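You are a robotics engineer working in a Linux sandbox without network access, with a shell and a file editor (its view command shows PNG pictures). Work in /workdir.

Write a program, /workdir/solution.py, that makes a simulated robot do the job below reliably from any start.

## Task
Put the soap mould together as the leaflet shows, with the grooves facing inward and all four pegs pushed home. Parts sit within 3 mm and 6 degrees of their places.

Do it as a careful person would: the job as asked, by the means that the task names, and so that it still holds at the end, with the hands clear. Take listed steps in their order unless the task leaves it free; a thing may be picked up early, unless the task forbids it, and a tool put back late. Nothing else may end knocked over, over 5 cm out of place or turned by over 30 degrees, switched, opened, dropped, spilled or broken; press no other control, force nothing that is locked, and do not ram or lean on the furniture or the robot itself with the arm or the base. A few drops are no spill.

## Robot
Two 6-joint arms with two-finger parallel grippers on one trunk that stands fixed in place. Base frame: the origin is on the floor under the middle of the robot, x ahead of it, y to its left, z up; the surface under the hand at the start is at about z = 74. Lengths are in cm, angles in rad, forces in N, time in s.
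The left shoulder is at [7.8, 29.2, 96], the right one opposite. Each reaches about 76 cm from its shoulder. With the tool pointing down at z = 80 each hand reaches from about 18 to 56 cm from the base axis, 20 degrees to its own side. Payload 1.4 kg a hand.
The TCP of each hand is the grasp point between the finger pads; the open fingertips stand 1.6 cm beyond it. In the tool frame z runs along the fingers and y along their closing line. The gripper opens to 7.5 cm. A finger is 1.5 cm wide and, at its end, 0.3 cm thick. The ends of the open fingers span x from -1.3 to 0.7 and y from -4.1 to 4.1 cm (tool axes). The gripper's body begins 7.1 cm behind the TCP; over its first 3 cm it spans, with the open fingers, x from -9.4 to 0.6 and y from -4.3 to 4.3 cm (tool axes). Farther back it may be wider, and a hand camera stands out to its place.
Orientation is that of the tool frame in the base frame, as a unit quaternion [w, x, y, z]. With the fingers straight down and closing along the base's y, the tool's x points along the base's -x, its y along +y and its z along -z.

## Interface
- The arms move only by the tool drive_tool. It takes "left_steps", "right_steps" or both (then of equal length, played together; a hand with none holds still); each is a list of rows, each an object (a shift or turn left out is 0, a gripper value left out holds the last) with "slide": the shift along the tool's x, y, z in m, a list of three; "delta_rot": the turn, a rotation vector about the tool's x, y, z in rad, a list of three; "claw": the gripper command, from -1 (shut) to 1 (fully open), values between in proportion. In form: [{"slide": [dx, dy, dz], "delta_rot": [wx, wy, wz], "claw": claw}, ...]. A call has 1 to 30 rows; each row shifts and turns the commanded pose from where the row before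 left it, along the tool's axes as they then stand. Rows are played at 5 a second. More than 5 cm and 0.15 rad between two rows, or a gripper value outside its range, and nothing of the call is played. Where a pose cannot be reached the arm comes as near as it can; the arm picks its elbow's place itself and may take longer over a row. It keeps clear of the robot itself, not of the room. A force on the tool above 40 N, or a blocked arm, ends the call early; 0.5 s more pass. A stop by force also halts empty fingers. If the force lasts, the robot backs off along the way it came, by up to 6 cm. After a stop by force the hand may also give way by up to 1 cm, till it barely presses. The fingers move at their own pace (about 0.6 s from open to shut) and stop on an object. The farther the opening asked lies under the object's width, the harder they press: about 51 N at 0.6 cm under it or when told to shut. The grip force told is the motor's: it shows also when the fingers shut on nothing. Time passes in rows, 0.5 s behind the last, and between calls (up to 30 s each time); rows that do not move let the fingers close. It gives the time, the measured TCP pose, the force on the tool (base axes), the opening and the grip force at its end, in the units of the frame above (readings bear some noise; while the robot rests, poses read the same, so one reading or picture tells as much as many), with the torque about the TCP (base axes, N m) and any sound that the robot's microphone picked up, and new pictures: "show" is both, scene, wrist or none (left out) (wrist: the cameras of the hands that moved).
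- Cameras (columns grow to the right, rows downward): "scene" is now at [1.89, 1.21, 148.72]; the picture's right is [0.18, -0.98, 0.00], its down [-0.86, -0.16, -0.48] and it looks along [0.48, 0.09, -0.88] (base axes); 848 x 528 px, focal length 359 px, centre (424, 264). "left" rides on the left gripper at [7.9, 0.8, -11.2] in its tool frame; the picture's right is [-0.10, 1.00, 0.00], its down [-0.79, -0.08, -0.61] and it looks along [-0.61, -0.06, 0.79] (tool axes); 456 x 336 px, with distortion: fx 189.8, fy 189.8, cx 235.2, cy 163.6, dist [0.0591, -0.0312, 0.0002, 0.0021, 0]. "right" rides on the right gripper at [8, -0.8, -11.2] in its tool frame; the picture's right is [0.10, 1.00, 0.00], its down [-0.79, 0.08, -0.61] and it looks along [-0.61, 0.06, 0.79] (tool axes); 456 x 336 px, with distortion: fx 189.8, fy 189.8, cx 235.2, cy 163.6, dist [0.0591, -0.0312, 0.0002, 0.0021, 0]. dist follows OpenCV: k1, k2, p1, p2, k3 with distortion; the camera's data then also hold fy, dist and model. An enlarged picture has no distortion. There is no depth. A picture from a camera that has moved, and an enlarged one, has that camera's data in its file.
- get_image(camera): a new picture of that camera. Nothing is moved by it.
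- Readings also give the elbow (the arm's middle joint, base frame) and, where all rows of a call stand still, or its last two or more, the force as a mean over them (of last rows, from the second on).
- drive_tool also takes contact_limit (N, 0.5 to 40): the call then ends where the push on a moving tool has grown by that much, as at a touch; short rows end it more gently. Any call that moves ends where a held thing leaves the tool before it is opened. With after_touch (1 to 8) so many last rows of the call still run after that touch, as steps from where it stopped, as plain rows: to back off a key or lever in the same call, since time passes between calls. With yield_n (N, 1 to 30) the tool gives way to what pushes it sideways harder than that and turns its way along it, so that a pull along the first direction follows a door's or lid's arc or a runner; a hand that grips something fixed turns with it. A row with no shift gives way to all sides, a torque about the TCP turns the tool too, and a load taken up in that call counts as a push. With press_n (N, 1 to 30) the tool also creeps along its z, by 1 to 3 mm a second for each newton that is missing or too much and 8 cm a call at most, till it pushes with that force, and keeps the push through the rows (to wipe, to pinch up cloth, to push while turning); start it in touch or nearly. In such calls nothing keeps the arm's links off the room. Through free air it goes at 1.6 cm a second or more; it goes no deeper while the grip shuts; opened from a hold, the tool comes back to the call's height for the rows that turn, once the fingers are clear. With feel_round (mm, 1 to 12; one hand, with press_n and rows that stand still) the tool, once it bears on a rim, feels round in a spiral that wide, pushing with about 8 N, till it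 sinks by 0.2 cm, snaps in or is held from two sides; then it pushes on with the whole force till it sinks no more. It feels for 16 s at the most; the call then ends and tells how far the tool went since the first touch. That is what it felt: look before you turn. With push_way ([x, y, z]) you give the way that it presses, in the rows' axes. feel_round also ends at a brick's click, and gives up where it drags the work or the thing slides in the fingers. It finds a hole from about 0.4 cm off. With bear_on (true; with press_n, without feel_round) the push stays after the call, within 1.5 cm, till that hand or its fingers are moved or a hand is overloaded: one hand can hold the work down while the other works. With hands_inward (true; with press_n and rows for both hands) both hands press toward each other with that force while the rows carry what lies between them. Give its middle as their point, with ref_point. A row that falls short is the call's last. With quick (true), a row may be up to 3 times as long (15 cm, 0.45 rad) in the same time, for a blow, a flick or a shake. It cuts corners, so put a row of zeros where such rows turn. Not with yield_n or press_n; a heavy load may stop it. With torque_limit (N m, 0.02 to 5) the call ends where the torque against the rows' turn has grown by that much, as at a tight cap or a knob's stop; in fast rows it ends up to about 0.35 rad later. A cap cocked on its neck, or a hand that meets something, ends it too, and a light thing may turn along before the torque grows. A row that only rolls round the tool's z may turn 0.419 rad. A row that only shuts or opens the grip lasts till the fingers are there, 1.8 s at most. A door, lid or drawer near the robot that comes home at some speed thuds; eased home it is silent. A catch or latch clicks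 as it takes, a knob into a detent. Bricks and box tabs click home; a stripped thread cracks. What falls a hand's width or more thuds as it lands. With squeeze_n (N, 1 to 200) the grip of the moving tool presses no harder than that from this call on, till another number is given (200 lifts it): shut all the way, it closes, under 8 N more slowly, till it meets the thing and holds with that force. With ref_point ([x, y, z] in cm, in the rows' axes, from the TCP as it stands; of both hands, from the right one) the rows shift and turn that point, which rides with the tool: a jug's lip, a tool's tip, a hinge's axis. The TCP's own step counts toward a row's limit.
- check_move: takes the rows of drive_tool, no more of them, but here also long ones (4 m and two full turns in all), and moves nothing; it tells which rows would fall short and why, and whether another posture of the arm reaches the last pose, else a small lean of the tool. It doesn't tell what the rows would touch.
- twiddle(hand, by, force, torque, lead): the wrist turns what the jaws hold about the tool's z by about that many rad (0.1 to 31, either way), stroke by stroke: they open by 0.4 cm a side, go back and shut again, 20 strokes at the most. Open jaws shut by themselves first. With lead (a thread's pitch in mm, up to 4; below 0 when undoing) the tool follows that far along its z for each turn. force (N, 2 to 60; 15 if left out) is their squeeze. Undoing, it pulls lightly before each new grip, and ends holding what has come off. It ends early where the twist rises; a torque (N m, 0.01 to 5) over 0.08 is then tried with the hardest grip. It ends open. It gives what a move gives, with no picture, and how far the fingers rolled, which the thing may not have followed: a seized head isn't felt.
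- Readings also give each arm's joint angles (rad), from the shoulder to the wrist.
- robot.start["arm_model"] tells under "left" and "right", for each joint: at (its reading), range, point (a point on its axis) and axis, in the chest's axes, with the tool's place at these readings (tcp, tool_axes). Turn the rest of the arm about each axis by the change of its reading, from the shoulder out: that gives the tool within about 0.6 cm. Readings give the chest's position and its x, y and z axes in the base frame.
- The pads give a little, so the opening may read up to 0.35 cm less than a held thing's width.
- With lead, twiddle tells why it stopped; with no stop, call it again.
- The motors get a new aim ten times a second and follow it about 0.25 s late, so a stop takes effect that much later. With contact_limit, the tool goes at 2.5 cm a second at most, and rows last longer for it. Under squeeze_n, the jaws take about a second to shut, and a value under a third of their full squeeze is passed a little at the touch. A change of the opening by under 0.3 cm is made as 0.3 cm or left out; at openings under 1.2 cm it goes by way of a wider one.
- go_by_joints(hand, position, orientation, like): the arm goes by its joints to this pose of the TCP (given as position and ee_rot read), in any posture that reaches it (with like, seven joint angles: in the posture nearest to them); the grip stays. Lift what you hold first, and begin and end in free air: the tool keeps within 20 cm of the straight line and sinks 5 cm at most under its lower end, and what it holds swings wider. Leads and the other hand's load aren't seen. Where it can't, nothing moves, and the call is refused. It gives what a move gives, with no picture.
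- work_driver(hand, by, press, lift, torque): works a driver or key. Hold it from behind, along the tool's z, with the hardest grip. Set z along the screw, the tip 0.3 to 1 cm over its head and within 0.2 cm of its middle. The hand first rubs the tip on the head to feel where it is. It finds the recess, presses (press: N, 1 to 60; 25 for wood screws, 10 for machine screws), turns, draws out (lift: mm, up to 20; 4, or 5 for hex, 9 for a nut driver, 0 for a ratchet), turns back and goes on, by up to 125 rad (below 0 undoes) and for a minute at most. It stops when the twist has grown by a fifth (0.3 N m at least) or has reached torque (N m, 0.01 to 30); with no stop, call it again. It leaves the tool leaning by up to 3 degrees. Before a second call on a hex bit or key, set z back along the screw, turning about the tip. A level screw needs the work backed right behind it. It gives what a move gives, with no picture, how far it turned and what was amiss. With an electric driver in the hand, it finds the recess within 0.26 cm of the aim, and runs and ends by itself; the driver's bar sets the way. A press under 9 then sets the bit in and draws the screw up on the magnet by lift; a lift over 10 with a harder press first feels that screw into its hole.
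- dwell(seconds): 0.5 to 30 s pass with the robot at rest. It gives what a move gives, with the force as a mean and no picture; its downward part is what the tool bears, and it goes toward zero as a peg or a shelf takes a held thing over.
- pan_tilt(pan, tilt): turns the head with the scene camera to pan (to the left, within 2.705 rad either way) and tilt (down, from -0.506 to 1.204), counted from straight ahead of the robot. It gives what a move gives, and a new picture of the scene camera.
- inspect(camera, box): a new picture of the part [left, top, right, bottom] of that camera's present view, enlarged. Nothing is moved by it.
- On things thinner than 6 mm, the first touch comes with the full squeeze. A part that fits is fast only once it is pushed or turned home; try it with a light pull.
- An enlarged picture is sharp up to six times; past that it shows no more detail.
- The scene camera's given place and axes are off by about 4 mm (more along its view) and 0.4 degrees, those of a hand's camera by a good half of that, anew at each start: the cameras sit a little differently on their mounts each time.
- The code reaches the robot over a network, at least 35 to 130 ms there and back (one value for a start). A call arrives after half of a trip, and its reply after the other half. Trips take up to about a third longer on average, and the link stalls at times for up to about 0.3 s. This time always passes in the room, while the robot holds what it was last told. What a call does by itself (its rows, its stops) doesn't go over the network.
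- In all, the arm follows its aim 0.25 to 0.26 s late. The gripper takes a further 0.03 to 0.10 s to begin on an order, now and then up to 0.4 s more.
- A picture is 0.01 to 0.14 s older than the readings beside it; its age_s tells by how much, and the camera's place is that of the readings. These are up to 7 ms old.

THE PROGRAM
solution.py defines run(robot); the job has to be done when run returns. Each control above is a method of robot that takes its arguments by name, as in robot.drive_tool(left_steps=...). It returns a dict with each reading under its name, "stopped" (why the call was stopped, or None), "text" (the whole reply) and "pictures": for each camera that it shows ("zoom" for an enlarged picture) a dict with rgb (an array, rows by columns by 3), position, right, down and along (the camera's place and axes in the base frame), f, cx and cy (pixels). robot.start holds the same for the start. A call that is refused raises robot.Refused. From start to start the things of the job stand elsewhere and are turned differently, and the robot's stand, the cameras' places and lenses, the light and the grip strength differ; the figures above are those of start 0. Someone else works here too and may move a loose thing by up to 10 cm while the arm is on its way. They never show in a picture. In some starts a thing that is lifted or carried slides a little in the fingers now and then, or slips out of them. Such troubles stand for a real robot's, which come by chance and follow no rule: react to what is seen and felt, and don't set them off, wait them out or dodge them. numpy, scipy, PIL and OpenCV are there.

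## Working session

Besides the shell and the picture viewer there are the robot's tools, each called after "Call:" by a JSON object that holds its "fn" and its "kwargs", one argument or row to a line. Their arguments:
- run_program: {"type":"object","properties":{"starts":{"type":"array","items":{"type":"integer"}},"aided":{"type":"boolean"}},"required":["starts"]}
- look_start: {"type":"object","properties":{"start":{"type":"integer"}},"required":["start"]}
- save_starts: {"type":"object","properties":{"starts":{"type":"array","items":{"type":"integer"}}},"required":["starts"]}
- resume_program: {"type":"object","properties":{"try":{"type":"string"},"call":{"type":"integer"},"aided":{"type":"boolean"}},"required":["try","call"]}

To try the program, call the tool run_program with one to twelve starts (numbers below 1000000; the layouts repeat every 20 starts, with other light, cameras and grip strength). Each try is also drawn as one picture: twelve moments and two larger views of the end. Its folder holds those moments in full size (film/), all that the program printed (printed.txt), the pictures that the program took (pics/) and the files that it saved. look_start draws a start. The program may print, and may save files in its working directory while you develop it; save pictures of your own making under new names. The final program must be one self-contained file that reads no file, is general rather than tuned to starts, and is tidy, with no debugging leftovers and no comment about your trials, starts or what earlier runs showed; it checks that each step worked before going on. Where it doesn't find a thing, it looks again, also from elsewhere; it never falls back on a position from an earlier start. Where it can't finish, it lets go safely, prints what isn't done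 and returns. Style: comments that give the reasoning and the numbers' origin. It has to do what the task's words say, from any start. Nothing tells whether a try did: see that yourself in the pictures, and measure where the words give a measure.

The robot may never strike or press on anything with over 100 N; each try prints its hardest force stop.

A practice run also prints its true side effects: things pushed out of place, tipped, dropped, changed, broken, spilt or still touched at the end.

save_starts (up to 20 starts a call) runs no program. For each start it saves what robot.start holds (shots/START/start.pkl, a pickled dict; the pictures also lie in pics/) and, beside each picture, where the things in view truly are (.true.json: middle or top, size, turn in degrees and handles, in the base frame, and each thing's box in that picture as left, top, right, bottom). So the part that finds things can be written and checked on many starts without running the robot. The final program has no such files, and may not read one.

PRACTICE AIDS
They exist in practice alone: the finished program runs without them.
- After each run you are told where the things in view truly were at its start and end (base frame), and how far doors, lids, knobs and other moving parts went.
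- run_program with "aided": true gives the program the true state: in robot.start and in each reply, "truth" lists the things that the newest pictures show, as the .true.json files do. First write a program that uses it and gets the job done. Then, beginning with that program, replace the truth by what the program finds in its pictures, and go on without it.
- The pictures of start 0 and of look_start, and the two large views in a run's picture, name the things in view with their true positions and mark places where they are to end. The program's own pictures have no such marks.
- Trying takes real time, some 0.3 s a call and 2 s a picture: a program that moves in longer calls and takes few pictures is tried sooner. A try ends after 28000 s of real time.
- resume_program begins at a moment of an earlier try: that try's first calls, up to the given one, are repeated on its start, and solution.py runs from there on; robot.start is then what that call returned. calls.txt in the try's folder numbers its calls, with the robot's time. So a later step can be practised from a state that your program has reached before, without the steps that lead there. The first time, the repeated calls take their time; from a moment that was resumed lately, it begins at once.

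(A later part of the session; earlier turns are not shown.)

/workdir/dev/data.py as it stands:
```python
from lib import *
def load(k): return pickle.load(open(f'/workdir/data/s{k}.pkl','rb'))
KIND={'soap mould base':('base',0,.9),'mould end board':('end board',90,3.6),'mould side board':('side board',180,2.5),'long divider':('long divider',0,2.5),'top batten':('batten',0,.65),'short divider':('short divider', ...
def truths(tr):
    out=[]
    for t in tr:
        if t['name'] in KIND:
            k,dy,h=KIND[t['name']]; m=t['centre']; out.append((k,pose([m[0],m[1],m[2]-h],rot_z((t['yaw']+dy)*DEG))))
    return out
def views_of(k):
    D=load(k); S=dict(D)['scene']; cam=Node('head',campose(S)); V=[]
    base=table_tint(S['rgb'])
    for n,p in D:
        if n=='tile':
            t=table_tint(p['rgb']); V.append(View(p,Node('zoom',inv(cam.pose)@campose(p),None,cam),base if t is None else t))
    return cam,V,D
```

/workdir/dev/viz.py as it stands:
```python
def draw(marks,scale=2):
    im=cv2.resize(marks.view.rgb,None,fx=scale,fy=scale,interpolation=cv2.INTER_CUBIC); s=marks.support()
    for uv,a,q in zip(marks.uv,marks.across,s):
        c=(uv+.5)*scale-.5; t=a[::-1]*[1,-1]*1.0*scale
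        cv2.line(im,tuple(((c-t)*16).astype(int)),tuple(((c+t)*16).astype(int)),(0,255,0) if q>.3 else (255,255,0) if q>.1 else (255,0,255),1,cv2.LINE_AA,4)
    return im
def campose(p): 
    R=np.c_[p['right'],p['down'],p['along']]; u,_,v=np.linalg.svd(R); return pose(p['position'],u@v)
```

```bash
cd /workdir; cat src/i_*.py
```

```text
# ---------------------------------------------------------------------------
# Handling: travelling, taking a part, and bringing it into a seat by sight.
# ---------------------------------------------------------------------------

class Handling:
    TRIES = 14, 6               # at getting a part past the rim of its seat, and at getting it on inside

    def __init__(self, world):
        self.world, self.parked, self.wary = world, set(), True

    # -- travelling ---------------------------------------------------------

    @staticmethod
    def outline(arm):
        """Corners of the hand and its load, in the hand's frame."""
        nodes = [arm.hand] + arm.fingers + [arm.load] * (arm.load is not None)
        return np.vstack([apply(inv(arm.hand.pose) @ node.pose, node.shape.vertices) for node in nodes])

    @staticmethod
    def raised(arm, T, rise):
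        """The joints for T lifted straight up by so much, or as far as the arm reaches."""
        rises = np.linspace(max(rise, 0), 0, 25)
        joints = arm.model.joints_for(shifted(np.tile(T, (len(rises), 1, 1)), np.outer(rises, UP)))
        margin = joint_margin(joints, least_bend=0.12)
        return joints[(margin >= min(0.02, margin.max())).argmax()]

    def travel(self, arm, goal, opening=None):
        """Go up and swing over everything on the table, to stop above the goal."""
        if joint_margin(self.raised(arm, goal, 12), least_bend=0.12) < -0.02:
            raise Trouble(f"a pose is out of the {arm.side} arm's reach")
        for other in self.world.arms:
            if other is not arm:
                self.park(other)
        self._swing(arm, goal, opening)

    def park(self, arm):
        if arm not in self.parked:
            self._swing(arm, arm.model.pose_at(arm.resting), None)
            self.parked.add(arm)

    def _swing(self, arm, goal, opening):
        self.parked.discard(arm)
        outline, world = self.outline(arm), self.world
        first, last = (np.clip(self.raised(arm, T, SAFE_Z - apply(T, outline)[:, 2].min()), JOINT_LOW, JOINT_HIGH)
                       for T in (arm.hand.pose, goal))

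        def between(share, lift, fold):
            # Turning the shoulder lifts the hand even at full stretch; bending the elbow draws it in.
            q = first + (last - first) * share + np.array([0, -lift, 0, 0, 0, 0]) \
                + fold * np.sin(np.pi * share) * np.array([0, -0.55, 1, -0.45, 0, 0])
            return np.clip(q, JOINT_LOW + 0.01, JOINT_HIGH - 0.01)

        def clear(lift, fold):
            points = np.array([apply(arm.model.pose_at(between(share, lift, fold)), outline)
                               for share in np.linspace(0, 1, 13)])
            low = points[2:-2][points[2:-2, :, 2] < TABLE_Z + 30]
            return points[..., 2].min() > SAFE_Z - 0.4, world.charted(world.from_other, low).min(initial=9) > 0

        for fold in (0, 0.35, 0.7):
            lift = next((lift for lift in np.arange(0, 0.4, 0.025) if clear(lift, fold)[0]), 0.4)
            if clear(lift, fold)[1]:
                break
        poses = arm.straight(arm.aim, tool_pose(arm.side, first), 2.5)
        if lift:
            poses += arm.swung(first, between(0, lift, fold))
        poses += arm.spaced(lambda share: tool_pose(arm.side, between(share, lift, fold)))
        if lift:
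            poses += arm.swung(between(1, lift, fold), last)
        self.check(arm, arm.play(poses, opening))
        self.check_free(arm)

    @staticmethod
    def check(arm, stopped):
        if arm.lost_load:
            raise Trouble(f"the {arm.load.name} is no longer in the {arm.side} hand")
        if stopped:
            raise Trouble(f"the {arm.side} arm stopped: {stopped}")

    @staticmethod
    def check_free(arm):
        """A free hand comes to rest within about 4 mm of its command."""
        distance, angle = apart(arm.aim, arm.reading)
        if distance > 1.0 or angle > 3 * DEG:
            # The robot cuts a command short, without saying so, where the arm would meet its body.
            arm.start_afresh()
            raise Trouble(f"something holds the {arm.side} hand back")

    def go(self, arm, *goals, row_cm=1.5):
        """A straight move through free air."""
        short = apart(arm.hand.pose, goals[-1])[0] < 1
        self.check(arm, arm.move(*goals, row_cm=row_cm))
        self.check_free(arm)
        if short:
            arm.learn_sag()

    # -- looking ------------------------------------------------------------

    def look(self, arm, middle, doubts, close_ups=(), head_f=1300, starts=10, pressing=False):
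        """Measure the hand, and the frames in doubts, with the hand's camera and the head's. A hand that is pressing
        on something bends away from its readings."""
        world = self.world
        views = [world.hand_view(arm)]
        views += [world.hand_view(arm, point, 2.2) for point in close_ups
                  if views[0].shows(views[0].pixels(point)[0], -15)]
        views.append(world.head_view(middle, head_f))
        near = [thing for thing in world.things() if thing.shape.gap(apply(inv(thing.pose), [middle]))[0] < 18]
        far, fits = bool(arm.unseen > 15), []
        for more, starts in [(0, 40 if far else starts), (0.2, 60)] + [(1.0, 120)] * far:
            # A right match has a support of 0.2 to 0.6 in the hand's view, a match with the wrong edges about 0.1.
            doubt = arm.doubt() + (more + 0.08 * pressing) * doubt_of(1, 2.5)
            fits.append(Fit(views, near or [world.base], world.bodies(), {arm.hand: doubt, **doubts},
                            starts, rounds=4, load=arm.load))
            fits[-1].undo()
            if fits[-1].support(view=0)[0] > (0.3 if far else 0.17):
                break
            log("weak", *fits[-1].support(view=0))
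        fit = max(fits, key=lambda fit: fit.support(view=0)[0] - 0.02 * fits.index(fit))
        # Someone may have moved a thing. Right after a survey only those that are measured are held to this.
        for thing in world.loose():
            support, count = fit.support(*world.group(thing))
            if count > 40 and support < (0.2 if thing in doubts else 0.12 * self.wary):
                log("missing", thing.name, support, count, fit)
                thing.found = not thing.fallen
                raise Trouble(f"the {thing.name} is not where it was")
        support, count = fit.support(view=0)
        if count > 40 and support < 0.15:
            log("lost", support, count, fit)
            raise Trouble(f"the {arm.side} hand's camera does not show what it should")
        fit.redo()
        arm.seen()
        return fit

    def look_at(self, arm, thing, share=0.4):
        """Measure the hand against a thing that is not held; share is 1 if that has not been seen for a while."""
        root = thing.chain()[-1]
        if self.world.holder(thing):
            doubts = {thing: share * doubt_of(0.3, 1.5)}
        else:
            doubts = {root: share * root.doubt(0.3, 1.2), **self.world.play_in(root, share)}
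        doubts.setdefault(thing, doubt_of([0.1, 0.06, 0.06], [1.5, 0.5, 0.4]))
        return self.look(arm, apply(thing.pose, thing.shape.bounds.mean(0)), doubts)

    def look_at_load(self, arm, seat, slid=0.1, swung=0.3, pressing=False):
        """Measure the load against the seat. Since the last look it may have slid along the fingers (cm) and swung
        between the pads (degrees); held by a round piece, it swings more easily."""
        part, before = arm.load, arm.grasp.local
        swing = swung + 1.5 * (part.kind == "peg")
        doubts = {arm.grasp: doubt_of([0.03 + 0.1 * slid + 0.01 * swung, 0.03, slid], [0.4, swing, 0.3])}
        if arm.grip.rough:
            doubts = {arm.grasp: doubt_of(slid, 1 + 10 * slid)}
        if seat.parent is not None:
            shoved = 2.0 if pressing and seat.sideways else 1.0
            doubts[seat.parent] = flat_doubt(0.12 * shoved, 0.4 * shoved)
            doubts.update(self.world.play_in(seat.parent, min(3 * slid, 1)))
        for holder in seat.holders:
            holder.part.pose = holder.nominal
            doubts[holder.part] = doubt_of([0.07, 0.07, 0.001], [0.3, 0.01, 0.2])
        reach = 0.9 * part.shape.bounds[1, 0]
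        ends = [apply(part.pose, [s * reach, 0, 1]) for s in (BOTH if reach > 1 else [0])]
        fit = self.look(arm, apply(part.pose, [0, 0, 1]), doubts, ends, head_f=60000 / (2 * reach + 14),
                        starts=40 if swung > 1 else 10, pressing=pressing)
        support, count = fit.support(part)
        if support < 0.2 * part.plainness and count > 10 and (not pressing or seat.short_by(part) > seat.depth - 0.5):
            # A wide search finds some match anywhere, so it is believed only if that is plainly the better one.
            wide = Fit(fit.views, [part], self.world.bodies(), {arm.grasp: doubt_of([0.5, 0.05, 0.8], [1, 10, 1])}, 80, 4)
            log("wide", support, *wide.support(), own_step(before, arm.grasp.local), wide)
            if wide.support()[0] < max(1.7 * support, 0.25 * part.plainness):
                wide.undo()
        arm.grip.pose = inv(part.pose) @ arm.hand.pose

    def get_acquainted(self, arm):
        """First look over the base: how far off the readings are, and where the camera truly sits on the hand."""
        world, root = self.world, ARM_ROOT[arm.side]
        toward = world.base.pose[:3, 3] + [0, arm.sign * 12, 0] - root
        out = unit(toward * [1, 1, 0])
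        place = root * [1, 1, 0] + out * min(toward @ out, 42) + UP * TABLE_Z
        for opening in (FULL_OPENING, 4.0, 6.0):
            self.travel(arm, pose(place, downward(np.arctan2(-out[1], -out[0]), 10 * DEG)), opening)
            self.look(arm, place, {})
            seen_at = arm.camera.pose
            view = world.hand_view(arm, arm.hand.pose[:3, 3], 2.2)
            arm.camera.local = arm.mount
            fit = Fit([view], arm.fingers, world.bodies(), {arm.camera: doubt_of(0.25, 0.15)}, starts=40, rounds=4)
            log("mount", own_step(arm.mount, arm.camera.local), *fit.support(), fit)
            arm.hand.pose = seen_at @ inv(arm.camera.local)
            arm.model.learn(arm.joints, arm.hand.pose, 1.0)
            if fit.support()[0] > 0.33:
                break
        arm.acquainted = True

    def look_round(self):
        """Look for lost things with the hands' cameras, which see behind what hides them from the head."""
        world = self.world
        for arm, heading in itertools.product(world.arms, (-45, -10, 25)):
            if arm.load is None and arm.acquainted and not all(thing.found for thing in world.loose()):
                out = rot_z(arm.sign * heading * DEG)[:, 0]
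                place = ARM_ROOT[arm.side] * [1, 1, 0] + out * 44 + UP * (TABLE_Z + 22)
                self.travel(arm, pose(place, downward(np.arctan2(-out[1], -out[0]), 35 * DEG)), FULL_OPENING)
                view = self.look(arm, place * [1, 1, 0] + UP * TABLE_Z, {}).views[0]
                world.search_all(TableMap([view]))

    # -- taking -------------------------------------------------------------

    def come_down(self, arm, thing, goal, opening):
        """Bring the empty hand over a thing and then down to the pose goal(), which follows that thing."""
        if self.world.holder(thing):
            self._swing(arm, backed_off(goal(), Handover.WAIT), opening)
        else:
            self.travel(arm, backed_off(goal()), opening)
        self.look_at(arm, thing, 1.0)
        for _ in range(3):
            self.go(arm, backed_off(goal()), row_cm=2.5)
            self.look_at(arm, thing)
            distance, angle = apart(backed_off(goal()), arm.hand.pose)
            if distance < 0.6 and angle < 2 * DEG:
                break
        for _ in range(3):
            self.go(arm, goal(), row_cm=1.0)
            self.look_at(arm, thing)
            distance, angle = apart(goal(), arm.hand.pose)
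            if distance < 0.25 and angle < 1 * DEG:
                break

    def seize(self, hop):
        arm, part, grip = hop.arm, hop.part, hop.grip

        def on(frame):
            return frame.pose @ pose(R=rot_z(hop.start)) @ grip.pose

        def goal():
            # A part that leans in its stand is set upright by the closing fingers.
            upright = on(part.seat if part.parent in self.world.stands else part)
            return upright @ pose(own_step(upright, on(part))[:3] * [1, 0, 1])

        self.come_down(arm, part, goal, grip.opening)
        off = own_step(on(part), arm.hand.pose)
        arm.set_opening(0)
        if abs(arm.gap - grip.width + 0.1) > 0.35:
            gap = arm.gap
            if gap < grip.width / 2 and not self.world.holder(part):
                self.world.lose(part)
            arm.set_opening(grip.opening)
            self.go(arm, backed_off(arm.hand.pose), row_cm=1.0)
            raise Trouble(f"the fingers closed to {gap:.1f} cm on the {part.name}")
        if part.seat is not None:
            part.seat.release()
        # The pads centre the part and turn it parallel to themselves.
        arm.load, arm.grip = part, copy.copy(grip)
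        arm.grip.pose = grip.pose @ pose(off[:3] * [1, 0, 1], rot_y(off[4]))
        arm.grasp.local = pose(grip.pad)
        part.ride_on(arm.grasp)
        part.pose = arm.hand.pose @ inv(arm.grip.pose)

    def take(self, hop):
        seat = hop.part.seat
        self.seize(hop)
        way, depth = (UP, 0.0) if seat is None else (seat.pose[:3, :3] @ seat.way, seat.depth)
        self.go(hop.arm, shifted(hop.arm.hand.pose, way * (depth + 0.8)), row_cm=0.8)

    def hand_over(self, plan):
        """Pick up a lying part, if it is not yet held, and pass it upright to the other hand."""
        giver, part = plan.give.arm, plan.part
        if giver.load is None:
            self.take(plan.give)
        air = Seat("the air", part.kind, None, plan.place)
        self.travel(giver, plan.place @ giver.grip.pose)
        self.look_at_load(giver, air, 0.35, 2.0)
        self.go(giver, plan.place @ giver.grip.pose)
        try:
            self.seize(plan.take)
        except Trouble:
            plan.take.arm.move(backed_off(plan.take.arm.hand.pose, plan.WAIT))
            self.park(plan.take.arm)
            raise
        giver.load = None
        giver.set_opening(giver.grip.opening + 0.8)
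        self.go(giver, backed_off(giver.hand.pose, plan.WAIT))
        self.park(giver)

    def pull(self, pull):
        """Draw a thing nearer. Returns whether it is found about where it should have slid to."""
        arm, thing, distance = pull.arm, pull.thing, pull.distance
        self.come_down(arm, thing, lambda: pull.hand(-pull.BEHIND), pull.opening)
        touch, command, drawn = pull.hand(), pull.hand(-pull.BEHIND), -pull.BEHIND
        while drawn < distance - 0.4:
            # The wrist gives way, which lifts the fingertips; each step makes up for that.
            off = step_between(touch, arm.hand.pose)[:3]
            command = shifted(command, pull.way * min(distance - drawn, 1.2) - UP * 0.7 * off[2])
            self.check(arm, arm.move(command, row_cm=0.6))
            drawn = step_between(touch, arm.hand.pose)[:3] @ pull.way
            log("pulled", drawn, off[2], arm.force)
            if apart(command, arm.hand.pose)[0] > 6:
                break
        free = pull.hand(drawn - pull.BEHIND)
        thing.pose = pull.outcome(max(drawn, 0))
        self.go(arm, shifted(free, UP * 0.3), backed_off(free))
        views = [self.world.head_view(thing.pose[:3, 3], 1100)]
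        thing.found = self.world.fit_alone(thing, views, 1.0, 5, starts=60)[0] > self.world.BORNE_OUT
        return thing.found

    # -- placing ------------------------------------------------------------

    @staticmethod
    def hand_at(hop, out, aside=(0, 0, 0)):
        """The hand's pose with its load that far short of home."""
        seat, place = hop.seat, pose(hop.seat.way * out + aside)
        if seat.sideways and out < 0:
            # A push from the side bends the wrist, 28 cm up. Bending it the other way keeps the board upright.
            place = pose(UP * 28 + aside, rot_x(-out / 28)) @ pose(UP * -28)
        return seat.pose @ place @ pose(R=rot_z(hop.turn)) @ hop.arm.grip.pose

    def put(self, hop):
        """Bring the load into the hop's seat and let go. Returns whether it is right home."""
        arm, seat, entry = hop.arm, hop.seat, hop.seat.depth + 0.3
        self.travel(arm, self.hand_at(hop, 0, seat.approach))
        self.look_at_load(arm, seat, 0.35, 1.0)
        low = self.hand_at(hop, 0, seat.approach)
        self.go(arm, arm.model.pose_at(self.raised(arm, low, arm.hand.pose[2, 3] - low[2, 3] - 1.5)), low, row_cm=2.0)
        self.look_at_load(arm, seat, 0.15)
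        try:
            if seat.depth:
                self.go(arm, self.hand_at(hop, entry, UP * 0.15 * seat.sideways), row_cm=0.5)
                self.look_at_load(arm, seat)
            home = self.work_in(hop)
        except Trouble:
            if not arm.lost_load:
                self.back_out(hop)
            raise
        self.let_go(arm, seat)
        return home

    def back_out(self, hop):
        """Draw the load clear of its seat. One that is well in, or does not come, is left there instead, for with
        it the hand would carry off half the mould."""
        arm, seat = hop.arm, hop.seat
        if seat.short_by(hop.part) > seat.depth / 2:
            stopped = arm.move(self.hand_at(hop, seat.depth + 0.8))
            if not stopped and apart(arm.aim, arm.reading)[0] < 1.0:
                return
        self.let_go(arm, seat)

    def press_home(self, hop):
        """Take hold of a part that stands proud of its seat and push it in."""
        self.seize(hop)
        try:
            self.look_at_load(hop.arm, hop.seat)
            self.work_in(hop)
        finally:
            self.let_go(hop.arm, hop.seat)

    def work_in(self, hop):
        """Move the load home in stages. The fits are about as close as the arm's scatter, so a part may catch on a
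        rim; it is then drawn back and tried again a little to one side. Returns whether it is right home."""
        arm, part, seat = hop.arm, hop.part, hop.seat
        # The arm yields 1 cm to 25 N from below but to 2.5 N from the side; `give` makes a firm, harmless push.
        # Stages of 1.56 times that also meet the second rim of a short divider, half way down, with that push.
        give = 1.5 if seat.sideways else 0.55
        enough = 4 if seat.sideways else 20     # N; the base slides at about 5
        stages = [*np.arange(seat.depth - give, 0, -1.56 * give), -0.6 * give]
        hover = UP * 0.05 * seat.sideways       # a side board slides more easily just off the base
        across = np.array([[1, 0, 0], np.cross(seat.way, [1, 0, 0]) * (0.5 if seat.sideways else 1)])
        stage, failures = sum(out > max(seat.short_by(part), 0) for out in stages), collections.Counter()
        again, harder = False, 0.0
        while stage < len(stages):
            out, tries, at_rim = stages[stage], failures[stage], stage == 0 and seat.depth > 0
            if tries > self.TRIES[not at_rim] / (1 + (out < 0)) and seat.short_by(part) < min(seat.depth / 2, 0.9):
                # So near home the part stays put, and a fresh grip may do what this one cannot.
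                return False
            if tries > self.TRIES[not at_rim]:
                raise Trouble(f"the {part.name} does not go into its seat")
            # The tries spread out like the seeds of a sunflower. Inside the seat it takes more to shift the part,
            # and one that sticks there is pushed harder, if there is force to spare.
            radius = (0.045 if at_rim else 0.11) * np.sqrt(max(tries - 1, 0))
            aside = hover + radius * np.array([np.cos(2.4 * tries), np.sin(2.4 * tries)]) @ across
            spare = arm.force @ seat.pose[:3, :3] @ seat.way < enough
            harder = min(harder + 0.18 * spare, 0.55) if again and not at_rim else 0.0
            if again:
                back = min(np.inf if at_rim else seat.short_by(part) + 0.6 * give, seat.depth + 0.3)
                self.check(arm, arm.move(self.hand_at(hop, back, aside), row_cm=give))
                if at_rim:
                    arm.learn_sag()
            self.check(arm, arm.move(self.hand_at(hop, out - harder, aside), row_cm=0.6 * give))
            # Caught at one end, a part swings between the pads under some 5 N, and the hand hardly lags.
            allowed = seat.slack if out < 0 else out + 0.6 * give
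            if out < 0 or stage < 2 or seat.short_by(part) > allowed - 0.1:
                self.look_at_load(arm, seat, 0.08, 3, pressing=True)
            log("stage", out, "try", tries, "short", seat.short_by(part), own_step(self.hand_at(hop, out), arm.hand.pose), arm.force)
            again = seat.short_by(part) > allowed
            if again and seat.short_by(part) > max(seat.depth - 0.8, seat.depth / 2):
                stage = 0
            failures[stage] += again
            stage += not again
        return True

    def let_go(self, arm, seat):
        part, grip = arm.load, arm.grip
        # The push is taken off first, or the hand would spring on when the fingers open.
        arm.move(shifted(arm.hand.pose, seat.pose[:3, :3] @ seat.way * -0.05))
        arm.set_opening(grip.opening)
        arm.load, part.fallen = None, False
        part.ride_on(None)
        if seat.parent is None:
            part.pose = pose([*part.pose[:2, 3], seat.pose[2, 3]], rot_z(yaw_of(part.pose)))
        else:
            part.pose = seat.pose
            seat.take(part)
        self.go(arm, backed_off(arm.hand.pose), row_cm=1.0)
        self.look_at(arm, part, 0.4 if seat.parent is self.world.base else 1.0)
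        log("let go", part.name, own_step(seat.pose, part.pose))

    def lay_down(self, arm):
        """The last resort: lower the load on to a free stretch of the table, the way it was taken, and let go."""
        part, grip, obstacles = arm.load, arm.grip, Obstacles(self.world, [arm.load])
        turned = part.shape.vertices @ grip.attitude.T
        hovering = pose([*-turned[:, :2].mean(0), 0.6 - turned[:, 2].min()], grip.attitude)
        places = sorted((seat.pose @ hovering for seat in free_places(self.world, part)),
                        key=lambda T: -joint_margin(arm.model.joints_for(T @ grip.pose)))
        hand = next(T @ grip.pose for T in places if obstacles.room_for_part(T, part.shape) > 0.5
                    and obstacles.lets_in(T @ grip.pose, grip.opening, 0.4))
        self.travel(arm, hand)
        arm.move(hand, shifted(hand, UP * -0.6))
        arm.set_opening(grip.opening)
        self.world.lose(part)
        arm.load = None
        self.go(arm, backed_off(arm.hand.pose))
```

```bash
cd /workdir; cat src/j_*.py; cat dev/hooks.py; cat dev/build.py
```

```text
# ---------------------------------------------------------------------------
# The job: the leaflet's steps in their order, and what to do when one fails.
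# ---------------------------------------------------------------------------

class Job:
    PATIENCE = 8            # troubles put up with over any one part before the job is given up
    BASE_X = 38, 43.5       # with its middle this far ahead, both side boards are in easy reach
    AWKWARD = 12.5          # a batten's route that costs more is worth a pull

    def __init__(self, robot):
        self.robot, self.world = robot, World(robot)
        self.hands = Handling(self.world)
        self.surveyed = self.arranged = False
        self.pulls, self.presses = collections.Counter(), collections.Counter()
        self.busy_with, self.proud = None, []

    def open_seats(self):
        """The empty seats of the first step that is not finished."""
        empty = ([seat for seat in step if seat.part is None] for step in self.world.steps)
        return next((seats for seats in empty if seats), [])

    def run(self):
        troubles = collections.Counter()
        while max(troubles.values(), default=0) <= self.PATIENCE:
            try:
                if self.advance():
                    break
            except Exception as trouble:
                # Whatever went wrong, the way on is to look at the table afresh.
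                print("Trouble:", trouble)
                log("TROUBLE", trouble, "" if isinstance(trouble, Trouble) else _tb.format_exc())
                troubles[len(self.world.group(self.world.base))] += 1
                self.surveyed = False
        self.finish()

    def wanted(self, arm):
        """Whether to go on with the arm's load: its turn has come, and the grip on it has not failed twice."""
        return any(seat.kind == arm.load.kind for seat in self.open_seats()) and arm.load.mishaps[arm, arm.grip.name] < 2

    def advance(self):
        """Do the next thing. Returns whether the mould is finished."""
        world, hands = self.world, self.hands
        log(self)
        strangers = [arm for arm in world.arms if not arm.acquainted]
        carrier = next((arm for arm in world.arms if arm.load is not None), None)
        to_press = [part for part in self.proud if self.presses[part] < 2]
        if not self.surveyed:
            self.take_stock()
        elif strangers:
            hands.get_acquainted(strangers[0])
        elif carrier and not self.wanted(carrier):
            self.set_down(carrier)
        elif not carrier and to_press:
            self.press_home(to_press[0])
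        elif not carrier and not self.arranged:
            self.arranged = not self.arrange()
        elif self.open_seats():
            seats = self.open_seats()
            self.next_hop()
            # Each step of the leaflet is checked before the next one covers it.
            self.surveyed &= any(seat.part is None for seat in seats)
            hands.wary = True
        else:
            return True
        return False

    def take_stock(self):
        """Get the hands out of the way and see where everything is."""
        world, hands = self.world, self.hands
        for arm in world.arms:
            if arm.lost_load:
                world.lose(arm.load)
                arm.load = None
            if arm.load is None and arm not in hands.parked and arm.gap < 2:
                arm.set_opening(2)
            hands.park(arm)
        if world.head is None:
            world.turn_head()
        world.survey()
        hands.wary = False
        if not world.base.found:
            hands.look_round()
        if not world.base.found:
            raise Trouble("the base does not show")
        self.proud = world.examine()
        self.surveyed, self.arranged = True, False

    # -- bringing things within reach -----------------------------------------

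    def batten_cost(self, batten):
        routes = [Planner(self.world, batten, seat, built=True).route(relays=False)
                  for seat in self.world.steps[-1] if seat.part is None]
        return min([route[0].cost for route in routes if route], default=99)

    def pull_batten(self, batten):
        """Pull a batten to where it is easier to take. Returns whether there was such a pull."""
        here, rated = batten.pose, []
        for pull in pulls_for(self.world, batten, 9) if self.pulls[batten] < 3 else []:
            # The outcome is not certain, so it is rated a centimetre early too.
            costs = []
            for place in [pull.outcome(pull.distance - early) for early in (0, 1)]:
                batten.pose = place
                costs.append(self.batten_cost(batten))
            batten.pose = here
            rated.append((np.mean(costs) + pull.pitch * 3 - pull.distance / 10 + abs(pull.roll), pull))
        if rated:
            pull = min(rated, key=lambda found: found[0])[1]
            log("PULL", batten.name, pull.arm.side, pull.along, pull.pitch / DEG, "roll", pull.roll, pull.distance, min(r[0] for r in rated))
            self.pulls[batten] += 1
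            self.surveyed = self.hands.pull(pull)
        return bool(rated)

    def arrange(self):
        """Pull the base or a batten nearer, best before the mould is in the way. Returns whether one was pulled."""
        world = self.world
        awkward = [part for part in world.of_kind("batten") if part in world.loose() and part.found and not part.fallen
                   and self.pulls[part] < 3 and self.batten_cost(part) > self.AWKWARD]
        ahead = world.base.pose[0, 3]
        bare = len(world.group(world.base)) == 1
        if bare and self.pulls[world.base] < 2 and (ahead > self.BASE_X[1] or awkward and not self.pulls):
            pull = max(pulls_for(world, world.base, min(ahead - self.BASE_X[0], 8)), default=None,
                       key=lambda pull: pull.distance - pull.pitch)
            if pull is not None:
                log("PULL base", pull.arm.side, pull.pitch / DEG, pull.distance)
                self.pulls[world.base] += 1
                self.surveyed = self.hands.pull(pull)
                return True
        return any(self.pull_batten(batten) for batten in awkward)

    # -- mounting -------------------------------------------------------------

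    @staticmethod
    @contextlib.contextmanager
    def trying(hop):
        """A grip counts against itself until it has worked, so that a failed plan is not made again and again."""
        hop.part.mishaps[hop.arm, hop.grip.name] += 1
        yield
        hop.part.mishaps[hop.arm, hop.grip.name] -= 1

    def best_route(self, parts, seats, margin):
        """The seat that is hardest to serve comes first, while the others are still free to set a part down in."""
        best = [min(filter(None, (Planner(self.world, part, seat, margin).route() for part in parts)),
                    key=lambda route: route[0].cost, default=None) for seat in seats]
        return max(filter(None, best), key=lambda route: route[0].cost, default=None)

    def next_hop(self):
        world, seats = self.world, self.open_seats()
        held = [arm.load for arm in world.arms if arm.load is not None]
        if self.busy_with is not None and self.busy_with[1].part is None and self.busy_with[0] in world.things():
            parts, seats = [self.busy_with[0]], [self.busy_with[1]]
        else:
            parts = held or [part for part in world.of_kind(seats[0].kind)
                             if part in world.things() and part.parent is not world.base]
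        route = self.best_route(parts, seats, 0.4) or self.best_route(parts, seats, 0.15)
        if route is None:
            self.busy_with = None
            if any(self.stand_up(part, seats[0]) for part in parts if part.fallen):
                return
            if held:
                return self.set_down(world.holder(held[0]))
            if seats[0].kind == "batten" and any(self.pull_batten(part) for part in parts if not part.fallen):
                return
            self.hands.look_round()
            raise Trouble(f"no {seats[0].kind} can be brought to its place")
        hop = route[0]
        log("HOP", hop.part.name, hop.arm.side, hop.grip.name, "->", hop.seat.name, hop.cost, len(route))
        self.busy_with = hop.part, route[-1].seat
        with self.trying(hop):
            if not held:
                self.hands.take(hop)
            home = self.hands.put(hop)
        if not home and hop.seat.parent is world.base:
            self.press_home(hop.part)

    def stand_up(self, part, seat):
        """Get a part that has fallen over into a hand, upright. Returns whether there was a way."""
        plans = (Handover(self.world, part, seat, margin) for margin in (0.3, 0.1, -0.1))
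        plan = next((plan for plan in plans if plan.plan()), None)
        if plan is not None:
            log("HANDOVER", part.name, plan.margin, plan.give.arm.side, plan.give.grip.name, "->", plan.take.grip.name, plan.take.start / DEG, plan.take.cost, plan.place[:3, 3], yaw_of(plan.place) / DEG, tilt_of(plan.place) / DEG)
            with self.trying(plan.give), self.trying(plan.take):
                self.hands.hand_over(plan)
            part.fallen = False
        return plan is not None

    def press_home(self, part):
        route = Planner(self.world, part, part.seat).route(relays=False)
        self.presses[part] += 1
        log("PRESS", part.name, len(route))
        if route:
            self.surveyed = False
            self.hands.press_home(route[0]._replace(turn=route[0].start))

    # -- ending ---------------------------------------------------------------

    def set_down(self, arm):
        """Stand the arm's load somewhere safe, or else lay it on the bare table."""
        part = arm.load
        seats = [seat for seat in spare_seats(self.world, part) if seat.parent is not self.world.base]
        routes = (Planner(self.world, part, seat).route(relays=False) for seat in seats * (not arm.grip.flat))
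        route = min(itertools.islice(filter(None, routes), 10), key=lambda route: route[0].cost, default=None)
        log("SET DOWN", part.name, route and route[0].seat.name)
        self.surveyed = False
        if route and part.mishaps[arm, arm.grip.name] < 4:
            part.mishaps[arm, arm.grip.name] += 1
            self.hands.put(route[0])
        else:
            self.hands.lay_down(arm)

    def finish(self):
        """Let go, get the hands clear and say what is left undone."""
        for arm in self.world.arms:
            for step in (self.set_down, self.hands.lay_down):
                    if arm.load is not None and not arm.lost_load:
                        step(arm)
                self.hands.park(arm)
        undone = [seat.name for seat in sum(self.world.steps, []) if seat.part is None or seat.part in self.proud]
        if undone or not self.surveyed:
            print("Not done:", ", ".join(undone) or "the last check of the mould")


def run(robot):
    Job(robot).run()
# dev only: logging, picture saving and state saving, wrapped round the program's classes
import time as _time, pickle as _pickle, traceback as _tb, os as _os
_T0=_time.time(); _LOG=open('log.txt','w'); _N=[0]; _CALLS=[0]; _STOP=[None]; _PICS=[]
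def _f(x):
    if isinstance(x,Fit): return _save(x)
    if isinstance(x,np.ndarray):
        if x.shape==(6,): return '['+' '.join(f'{v:5.2f}' for v in x[:3])+' |'+' '.join(f'{v:4.1f}' for v in x[3:]/DEG)+']'
        return '['+' '.join(f'{v:.2f}' for v in x.ravel())+']'
    if isinstance(x,(float,np.floating)): return f'{x:.2f}'
    return str(x)
class _Stop(BaseException): pass
class _P(_pickle.Pickler):
    def persistent_id(self,o):
        if isinstance(o,_Robot): return ('robot',)
        if isinstance(o,TableMap): return ('none',)
        if isinstance(o,Shape): return ('shape',next(k for k,v in _shapes().items() if v is o))
        if isinstance(o,np.ndarray) and o.ndim==3 and o.dtype==np.uint8: return ('rgb',o.shape)
def _shapes(): return {**SHAPES,**FINGERS,'palm':PALM,'w':WRIST,'f':FOREARM_LINK,'u':UPPER_LINK}
def _load(path,robot):
    class U(_pickle.Unpickler):
        def persistent_load(self,p): return robot if p[0]=='robot' else None if p[0]=='none' else _shapes()[p[1]] if p[0]=='shape' else np.zeros(p[1],np.uint8) if p[0]=='rgb' else grips_for(p[1])[p[2]]
    return U(open(path,'rb') if isinstance(path,str) else path).load()
def log(*a):
    if len(a)==1 and isinstance(a[0],Job):
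        _P(open(f'state_{_CALLS[0]}.pkl','wb')).dump(a[0]); a=('STATE',_CALLS[0],'open',[s.name for s in a[0].open_seats()][:1],len(a[0].open_seats()))
        print(f'{_time.time()-_T0:4.0f}',*map(_f,a),file=_LOG,flush=True)
        if _os.path.exists('/workdir/STOP') or _STOP[0] and a[3] and a[3][0].startswith(_STOP[0]): raise _Stop
        return
    print(f'{_time.time()-_T0:4.0f}',*map(_f,a),file=_LOG,flush=True)
def _save(fit):
    _N[0]+=1
    ims=[draw(m,1) for m in fit.marks]; H=max(i.shape[0] for i in ims); left=np.zeros((max(H,338*len(ims[:-1])),460,3),np.uint8)
    for j,i in enumerate(ims[:-1]): left[338*j:338*j+i.shape[0],:i.shape[1]]=i[:,:460]
    right=np.zeros((left.shape[0],852,3),np.uint8); right[:ims[-1].shape[0],:ims[-1].shape[1]]=ims[-1]
    cv2.imwrite(f'look{_N[0]:03d}.jpg',np.hstack([left,right])[:,:,::-1],[1,85])
    return f'look {_N[0]}'
_look=Handling.look
def _look2(self,arm,middle,doubts,*a,**k):
    before={n:n.local for n in [arm.hand]+list(doubts)}; un=arm.unseen
    f=open(f'pre{_N[0]+1:03d}.pkl','wb'); _P(f).dump((self,arm,middle,doubts,a,k)); _PICS.clear()
    try: fit=_look(self,arm,middle,doubts,*a,**k)
    finally: _pickle.dump([{**p,'rgb':cv2.imencode('.jpg',p['rgb'],[1,95,cv2.IMWRITE_JPEG_SAMPLING_FACTOR,cv2.IMWRITE_JPEG_SAMPLING_FACTOR_444])[1]} for p in _PICS],f); f.close()
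    first=next(iter(doubts),None); low=min([(fit.support(p)[0],p.name) for p in fit.parts if fit.support(p)[1]>40],default=(1,''))
    log('  ',fit,f'{arm.side[0]} un {un:.0f} sup',' '.join(f'{m.support().mean() if len(m.uv) else 0:.2f}' for m in fit.marks),f'low {low[0]:.2f}','hand',own_step(before[arm.hand],arm.hand.local),
        *([first.name,own_step(before[first],first.local),f'{fit.support(first if first in fit.parts else arm.load)[0]:.2f}' if first in fit.parts or arm.load else ''] if first else []))
    return fit
Handling.look=_look2
_play=Arm.play
def _play2(self,poses,opening=None,**k):
    r0=self.reading; s=_play(self,poses,opening,**k)
    log(f'   move {self.side[0]} {len(poses)}',*([f'open {opening:.1f}'] if opening is not None else []),f'gap {self.gap:.2f}','by',step_between(r0,poses[-1])[:3],'lag',step_between(poses[-1],self.reading),'F',self.force.round(0).astype(int).tolist(),s or '')
    return s
Arm.play=_play2
# practice drops at a random moment of a carry. start // 1000: 1 all kinds, 2 no boards, 3 boards only (and stop at the pegs)
_START=int((_os.getcwd().split('start')+['0'])[1]); _MODE=_START//1000%10; _RNG=np.random.default_rng(_START); _ARMED=[None]; _TRUTH=collections.deque(maxlen=6)
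_CFG={'drops':_MODE,'stop':'peg' if _MODE==3 else None}; _DROPPED=collections.Counter()
_take=Handling.take
def _take2(self,hop):
    _take(self,hop); board='board' in hop.part.kind
    p={1:0.22,2:0.3*(not board),3:0.5*board}.get(_CFG.get('drops'),0)
    _ARMED[0]=_RNG.uniform(0.12,1) if _RNG.random()<p and not _DROPPED[hop.part.name] else None
Handling.take=_take2
def _play3(self,poses,opening=None,**k):
    if _ARMED[0] and self.load is not None and len(poses)>5:
        n=max(int(_ARMED[0]*len(poses)),1); _ARMED[0]=None; _DROPPED[self.load.name]+=1
        _play2(self,poses[:n],opening,**k); log('DROP',self.load.name,n,len(poses),self.load.pose[:3,3],yaw_of(self.load.pose)/DEG)
        _play(self,[self.aim]*2,self.grip.width+1.5); _play(self,[self.aim]*2,0); return 'dropped'
    return _play2(self,poses,opening,**k)
Arm.play=_play3
_search=World.search
def _search2(self,thing,table_map):
    _search(self,thing,table_map)
    if self.levelled and thing in self.parts and self.from_edge.size>1:
          seen={str(t['centre']):t for ts in _TRUTH for t in ts if thing.kind in t['name']}
          known=[apply(o.pose,o.shape.bounds.mean(0)) for o in self.things() if o.kind==thing.kind and o is not thing]
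          if seen: log('   truth',*[(t['centre'],t['yaw'],t['tilt']) for t in seen.values() if all(np.linalg.norm(k-t['centre'])>1.3 for k in known)],'mine',apply(thing.pose,thing.shape.bounds.mean(0)))
World.search=_search2
class _Robot:
    def __init__(s,r): s._r=r; s.start=r.start; s.Refused=r.Refused
    def __getattr__(s,n):
        def call(**k):
            _CALLS[0]+=1; r=getattr(s._r,n)(**k)
            if n=='inspect': _PICS.append(dict(r['pictures']['zoom']))
            if n=='inspect' and k['camera']=='scene' and r.get('truth'):
                _TRUTH.append(r['truth']['things'] if isinstance(r['truth'],dict) and 'things' in r['truth'] else r['truth'])
            for key in r:
                if any(w in key for w in ('sound','heard','microphone')): log('   SOUND',key,r[key])
            return r
        return call
def dev_run(robot,resume,stop=None):
    R=_Robot(robot); _STOP[0]=stop or _CFG.get('stop')
    try:
        if resume:
            job=_load('/workdir/'+resume,R); _CALLS[0]=int(resume.split('_')[-1][:-4])
            _CFG.pop('drops',None)
        else: job=Job(R)
        job.run()
    except _Stop: print('stopped on purpose')
    except Exception: log(_tb.format_exc()); raise
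    log('END',_CALLS[0])
import glob,re,sys
def source(final):
    s='\n\n'.join(open(f).read().rstrip('\n')+'\n' for f in sorted(glob.glob('/workdir/src/[a-z]_*.py')))
    if final: s=''.join(l for l in s.splitlines(True) if not l.lstrip().startswith('log('))
    return s
if __name__=='__main__':
    a=sys.argv[1:]+[None,None]
    if a[0]=='final': open('/workdir/solution.py','w').write(source(True))
    else:
        # usage: build.py [state file|-] [stop at kind]; the program text is embedded so that later edits do not affect queued tries
        text=source(False)+'\n'+open('/workdir/dev/viz.py').read().split('def campose')[0]+open('/workdir/dev/hooks.py').read()
        open('/workdir/dev/prog.py','w').write(text)
        open('/workdir/solution.py','w').write("import sys,types\nprog=sys.modules['prog']=types.ModuleType('prog')\nexec(compile(%r,'/workdir/dev/prog.py','exec'),prog.__dict__)\ndef run(robot): prog.dev_run(robot,%r,%r)\n"%(text,None if a[0]=='-' else a[0],a[1]))
```

```bash
cd /workdir/dev; cat fake.py | head -60; cat fall0.py; time timeout 500 python fake.py 0 1 2 2>&1 | tail -20
```

```text
from data import *
class Fake:
    def __init__(s,k):
        s.D=load(k); s.start=pickle.load(open(f'/workdir/shots/{k}/start.pkl','rb')); s.tiles=[p for n,p in s.D if n=='tile']; s.i=0
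    def pan_tilt(s,**k): return {'pictures':{'scene':dict(s.D)['scene']}}
    def inspect(s,camera,box):
        s.i+=1; return {'pictures':{'zoom':s.tiles[(s.i-1)%6]}}
def park(W):
    for a in W.arms:
        q=np.array([a.sign*1.35,.1,1.7,1.3,0,0]); a.hand.local=tool_pose(a.side,q)
        for n,f in zip(a.links,arm_frames(a.side,q)): n.local=f
def surveyed(k):
    R=Fake(k); W=World(R); park(W); W.turn_head(); W.survey(); return W
if __name__=='__main__':
  for k in map(int,sys.argv[1:]):
    t0=time.time(); W=surveyed(k); tr=truths(dict(W.robot.D)['truth'])
    pairs=[(T,min(W.of_kind(n) or [W.base],key=lambda p:apart(p.pose,T)[0])) for n,T in tr]
    A=np.array([T[:2,3] for T,p in pairs]); B=np.array([p.pose[:2,3] for T,p in pairs]); a,b=A-A.mean(0),B-B.mean(0); th=np.arctan2((a[:,0]*b[:,1]-a[:,1]*b[:,0]).sum(),(a*b).sum())
    e=np.linalg.norm(a@rot_z(th)[:2,:2].T-b,axis=1); ye=[abs(min((wrap(yaw_of(p.pose)+t-yaw_of(T)-th) for t in p.turns),key=abs))/DEG*(p.kind!='peg') for T,p in pairs]
    print(k,[t.name for t in W.loose() if not t.found],f'max {e.max():.2f} {pairs[e.argmax()][1].name} yaw {max(ye):.1f} {pairs[np.argmax(ye)][1].name} lean {max(tilt_of(p.pose) for p in W.parts)/DEG:.1f} {time.time()-t0:.0f}s',flush=True)
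    pickle.dump(({p.name:p.local for p in [W.base,W.head]+W.stands+W.parts}),open(f'/workdir/data/w{k}.pkl','wb'))
# offline: survey with recorded tiles, then plan a hand-over
import sys,json,glob
sys.path.insert(0,'/workdir/dev')
from replay import *
def pics(run,call,n=6):
    """the first n enlarged pictures after that call"""
    before=sum('inspect' in l for l in open(f'/workdir/runs/{run}/calls.txt').read().splitlines()[:int(call)]); out=[]
    for f in sorted(glob.glob(f'/workdir/runs/{run}/pics/*_zoom.png'),key=lambda f:int(f.split('/')[-1].split('_')[0]))[before:before+n]:
        d=json.load(open(f[:-3]+'json')); d['rgb']=cv2.imread(f)[:,:,::-1].copy(); out.append(d)
    return out
def upgrade(job):
    for p in [job.world.base]+job.world.stands+job.world.parts:
        p.__dict__.setdefault("fallen",False); p.__dict__.setdefault('mishaps',collections.Counter())
    for st in job.world.slots+sum(job.world.steps,[]): st.__dict__.setdefault('risk',0.)
    for a in job.world.arms:
        if not hasattr(a,'model'): a.model=Kinematics(a.side); a.resting=np.array([a.sign*1.35,0.1,1.7,1.3,0,0])
def show(world,things,name='a'):
    ims=[]
    for t in things:
        v=max(world.map.views,key=lambda v:np.minimum(v.pixels(t.pose[:3,3])[0],v.size-v.pixels(t.pose[:3,3])[0]).min())
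        m=Marks(v,[t],world.bodies(),4); m.search(np.full(len(m.uv),4.)); ims.append(prog.draw(m,1))
    cv2.imwrite(f'/workdir/tmp/{name}.png',np.hstack(ims)[:,:,::-1])
if __name__=='__main__':
    run,call=sys.argv[1],sys.argv[2]
    r=R(); job=prog._load(f'/workdir/runs/{run}/state_{call}.pkl',r); upgrade(job); w=job.world; r.pics=pics(run,call)
    prog._LOG=sys.stdout
    for a in w.arms:
        if a.lost_load: w.lose(a.load); a.load=None
        a.hand.local=a.model.pose_at(a.resting)
        for n,f in zip(a.links,arm_frames(a.side,a.resting)): n.local=f
    t0=time.time(); w.survey(); print('survey',time.time()-t0)
    fallen=[p for p in w.parts if p.fallen]; show(w,fallen)
    for p in fallen:
        seat=next(s for st in w.steps for s in st if s.kind==p.kind and s.part is None)
        t0=time.time(); print('route',len(Planner(w,p,seat).route()),time.time()-t0)
        for margin in (0.3,0.1,-0.1):
            t0=time.time(); H=Handover(w,p,seat,margin); ok=H.plan(); print(margin,ok,time.time()-t0,[(a.side,[(round(float(c),1),g.name) for c,g in H._picks(a)[:3]]) for a in w.arms])
            if ok: print(H.give.arm.side,H.give.grip.name,'->',H.take.grip.name,H.take.start,H.take.cost,H.place[:3,3],yaw_of(H.place)/DEG,tilt_of(H.place)/DEG); break
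0 [] max 0.18 batten 1 yaw 0.5 end board 1 lean 0.3 16s
1 [] max 0.13 batten 1 yaw 0.4 end board 1 lean 0.3 16s
2 [] max 0.17 batten 1 yaw 0.5 batten 2 lean 0.4 17s
real	0m49.210s
user	1m0.229s
sys	0m4.738s
```

```bash
cd /workdir/dev; cat ghost.py; cat replay.py; cat drops.sh; cat lg.sh
```

```text
# dry run of the whole job with a perfect robot and blank pictures; catches slips in the control flow
import sys; sys.path.insert(0,'/workdir/dev')
import lib,traceback
from fake import *
lib._tb=traceback
def say(*a):
    if isinstance(a[0],str) and a[0].split()[0] in('HOP','HANDOVER','TROUBLE','SET','PRESS','PULL'): print(*[f'{x:.1f}' if isinstance(x,float) else x for x in a],flush=True)
lib.log=say
class Ghost(Fake):
    Refused=KeyError; blank=False; width={'left':0,'right':0}
    def __init__(s,k):
        super().__init__(k); s.r={k:v for k,v in s.start.items() if k!='pictures'}; s.r['stopped']=None
    def drive_tool(s,left_steps=None,right_steps=None,**k):
        side='left' if left_steps else 'right'; w,x,y,z=s.r[side+'_ee_rot']; T=pose(s.r[side+'_position'],Rotation.from_quat([x,y,z,w]).as_matrix())
        rows=left_steps or right_steps; assert len(rows)<=30
        for row in rows:
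            assert np.linalg.norm(row['slide'])<=0.05 and np.linalg.norm(row['delta_rot'])<=0.15
            T=T@stepped(np.r_[np.array(row['slide'])*100,row['delta_rot']])
            if joint_margin(joints_for(side,T),0.0)<-0.011: print('  out of reach',side,joints_for(side,T))
            if 'claw' in row: s.r[side+'_finger_gap']=max((row['claw']+1)/2*7.5,s.width[side]-0.05)
        x,y,z,w=Rotation.from_matrix(T[:3,:3]).as_quat(); s.r[side+'_ee_rot']=[w,x,y,z]; s.r[side+'_position']=T[:3,3]; return dict(s.r)
    def inspect(s,camera,box):
        if not s.blank: return super().inspect(camera,box)
        arm=next((a for a in s.J.world.arms if a.side==camera),None); T=s.J.world.head.pose if arm is None else arm.reading@arm.mount
        return {'pictures':{'zoom':dict(rgb=np.full((84,114,3),100,np.uint8),f=45,cx=57,cy=42,position=T[:3,3],right=T[:3,0],down=T[:3,1],along=T[:3,2])}}
Fit._round=(lambda f: lambda s,*a: None if G.blank else f(s,*a))(Fit._round)
Fit.support=(lambda f: lambda s,*a,**k: (0.6,100) if G.blank else f(s,*a,**k))(Fit.support)
def seize(s,hop,f=Handling.seize): G.width[hop.arm.side]=hop.grip.width; f(s,hop)
Handling.seize=seize
for k in map(int,sys.argv[1].split(',')):
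    G=Ghost(k); G.J=J=Job(G); J.take_stock(); G.blank=True; W=J.world; W.survey=lambda:None; print('== layout',k)
    for a in sys.argv[2:]:
        name,x,y,yaw,roll=a.split(','); p=next(p for p in W.parts if p.name==name); W.lose(p); p.found=p.fallen=True
        p.pose=Obstacles(W,[p]).rests(pose([float(x),float(y),80],rot_z(float(yaw)*DEG)@(rot_y if p.kind=='peg' else rot_x)(float(roll)*DEG)),p.shape,np.array([float(x),float(y),1e4]))[1]
    J.run()
# replay.py RUN N... : redo looks offline with the present source
import sys,types,pickle,io,glob,os,time
sys.path.insert(0,'/workdir/dev'); import build
prog=sys.modules['prog']=types.ModuleType('prog'); os.chdir('/workdir/tmp')
exec(compile(build.source(False)+'\n'+open('/workdir/dev/viz.py').read().split('def campose')[0]+open('/workdir/dev/hooks.py').read(),'prog','exec'),prog.__dict__)
from prog import *
np.set_printoptions(precision=2,suppress=True,linewidth=170)
class R:
    def inspect(s,**k): return {'pictures':{'zoom':s.pics.pop(0)}}
def state(run,n):
    r=R(); f=open(f'/workdir/runs/{run}/pre{int(n):03d}.pkl','rb'); S=prog._load(f,r)
    r.pics=[{**p,'rgb':cv2.imdecode(p['rgb'],1)} for p in pickle.load(f)]; return S
if __name__=='__main__':
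    for n in sys.argv[2:]:
        h,arm,middle,doubts,a,k=state(sys.argv[1],n); t0=time.time()
        first=next(iter(doubts),None)
        if first in h.world.stands: doubts={first:doubts[first],**h.world.play_in(first)}
        before={d:d.local for d in doubts}
        try:
            fit=h.look(arm,middle,doubts,*a,**k)
            for d in doubts: print(d.name,prog._f(own_step(before[d],d.local)),np.round(fit.support(d if d in fit.parts else arm.load),2))
        except Trouble as e: print(e)
        print(f'{time.time()-t0:.1f}s')
#!/bin/bash
# what became of each drop: first search, truth and the next steps
for r in "$@"; do echo "== $r"; awk '/DROP|no longer in/{if($2=="DROP"||!d){print; n=0; s=0; on=1}; d=($2=="DROP"); next} on&&/ search | truth /{if(s<2){print}; s++; next} on&&/HOP|HANDOVER|TROUBLE|SET DOWN|NUDGE|PULL|SHIFT/{if($0!~last||last==""){print; n++}; if(n>=3) on=0}' runs/$r/log.txt | sed -E 's/^ *[0-9]+ //; s/(\.[0-9])[0-9]/\1/g' | cut -c1-140 | uniq; done
#!/bin/bash
# short digest of a log
grep -E "HOP|HANDOVER|DROP|truth|SET DOWN|fallen|wide|PRESS|let go|TROUBLE|missing|search|PULL|SOUND|stopped|Error|END|mount" runs/$1/log.txt | cut -c1-${2:-170}
```

```bash
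cd /workdir; python dev/build.py final; grep -n "log(" solution.py | head; python -c "import ast;ast.parse(open('solution.py').read())"; cd dev; timeout 550 python ghost.py 3 2>&1 | tail -8
```

```text
39:def rot_log(R):
73:    return np.r_[B[:3, 3] - A[:3, 3], rot_log(B[:3, :3] @ A[:3, :3].T)]
478:    r, g, b = np.moveaxis(np.log(np.asarray(rgb, np.float32) + 12), -1, 0)
696:            merit = np.log(total + self.STRAY).sum(1) / self.SHARED - 0.5 * (steps + drift) ** 2 @ stiffness
HOP short divider 1 right at 0, heading 0, pitch 25 -> short divider at (-7, 0) 8.4 2
HOP short divider 1 left at 0, heading 0, pitch 10 -> short divider at (2, 0) 4.0 1
HOP short divider 2 right at 0, heading 0, pitch 25 -> short divider at (-7, 0) 8.4 2
HOP short divider 2 left at 0, heading 0, pitch 10 -> short divider at (7, 0) 4.0 1
HOP short divider 3 right at 0, heading 0, pitch 40 -> short divider at (-2, 0) 5.7 1
HOP short divider 4 right at 0, heading 0, pitch 25 -> short divider at (-7, 0) 4.4 1
HOP batten 2 left at 0, heading 0, pitch 15 -> batten at (0, -5) 4.1 1
HOP batten 1 left at 0, heading 0, pitch 25 -> batten at (0, 5) 5.2 1
```

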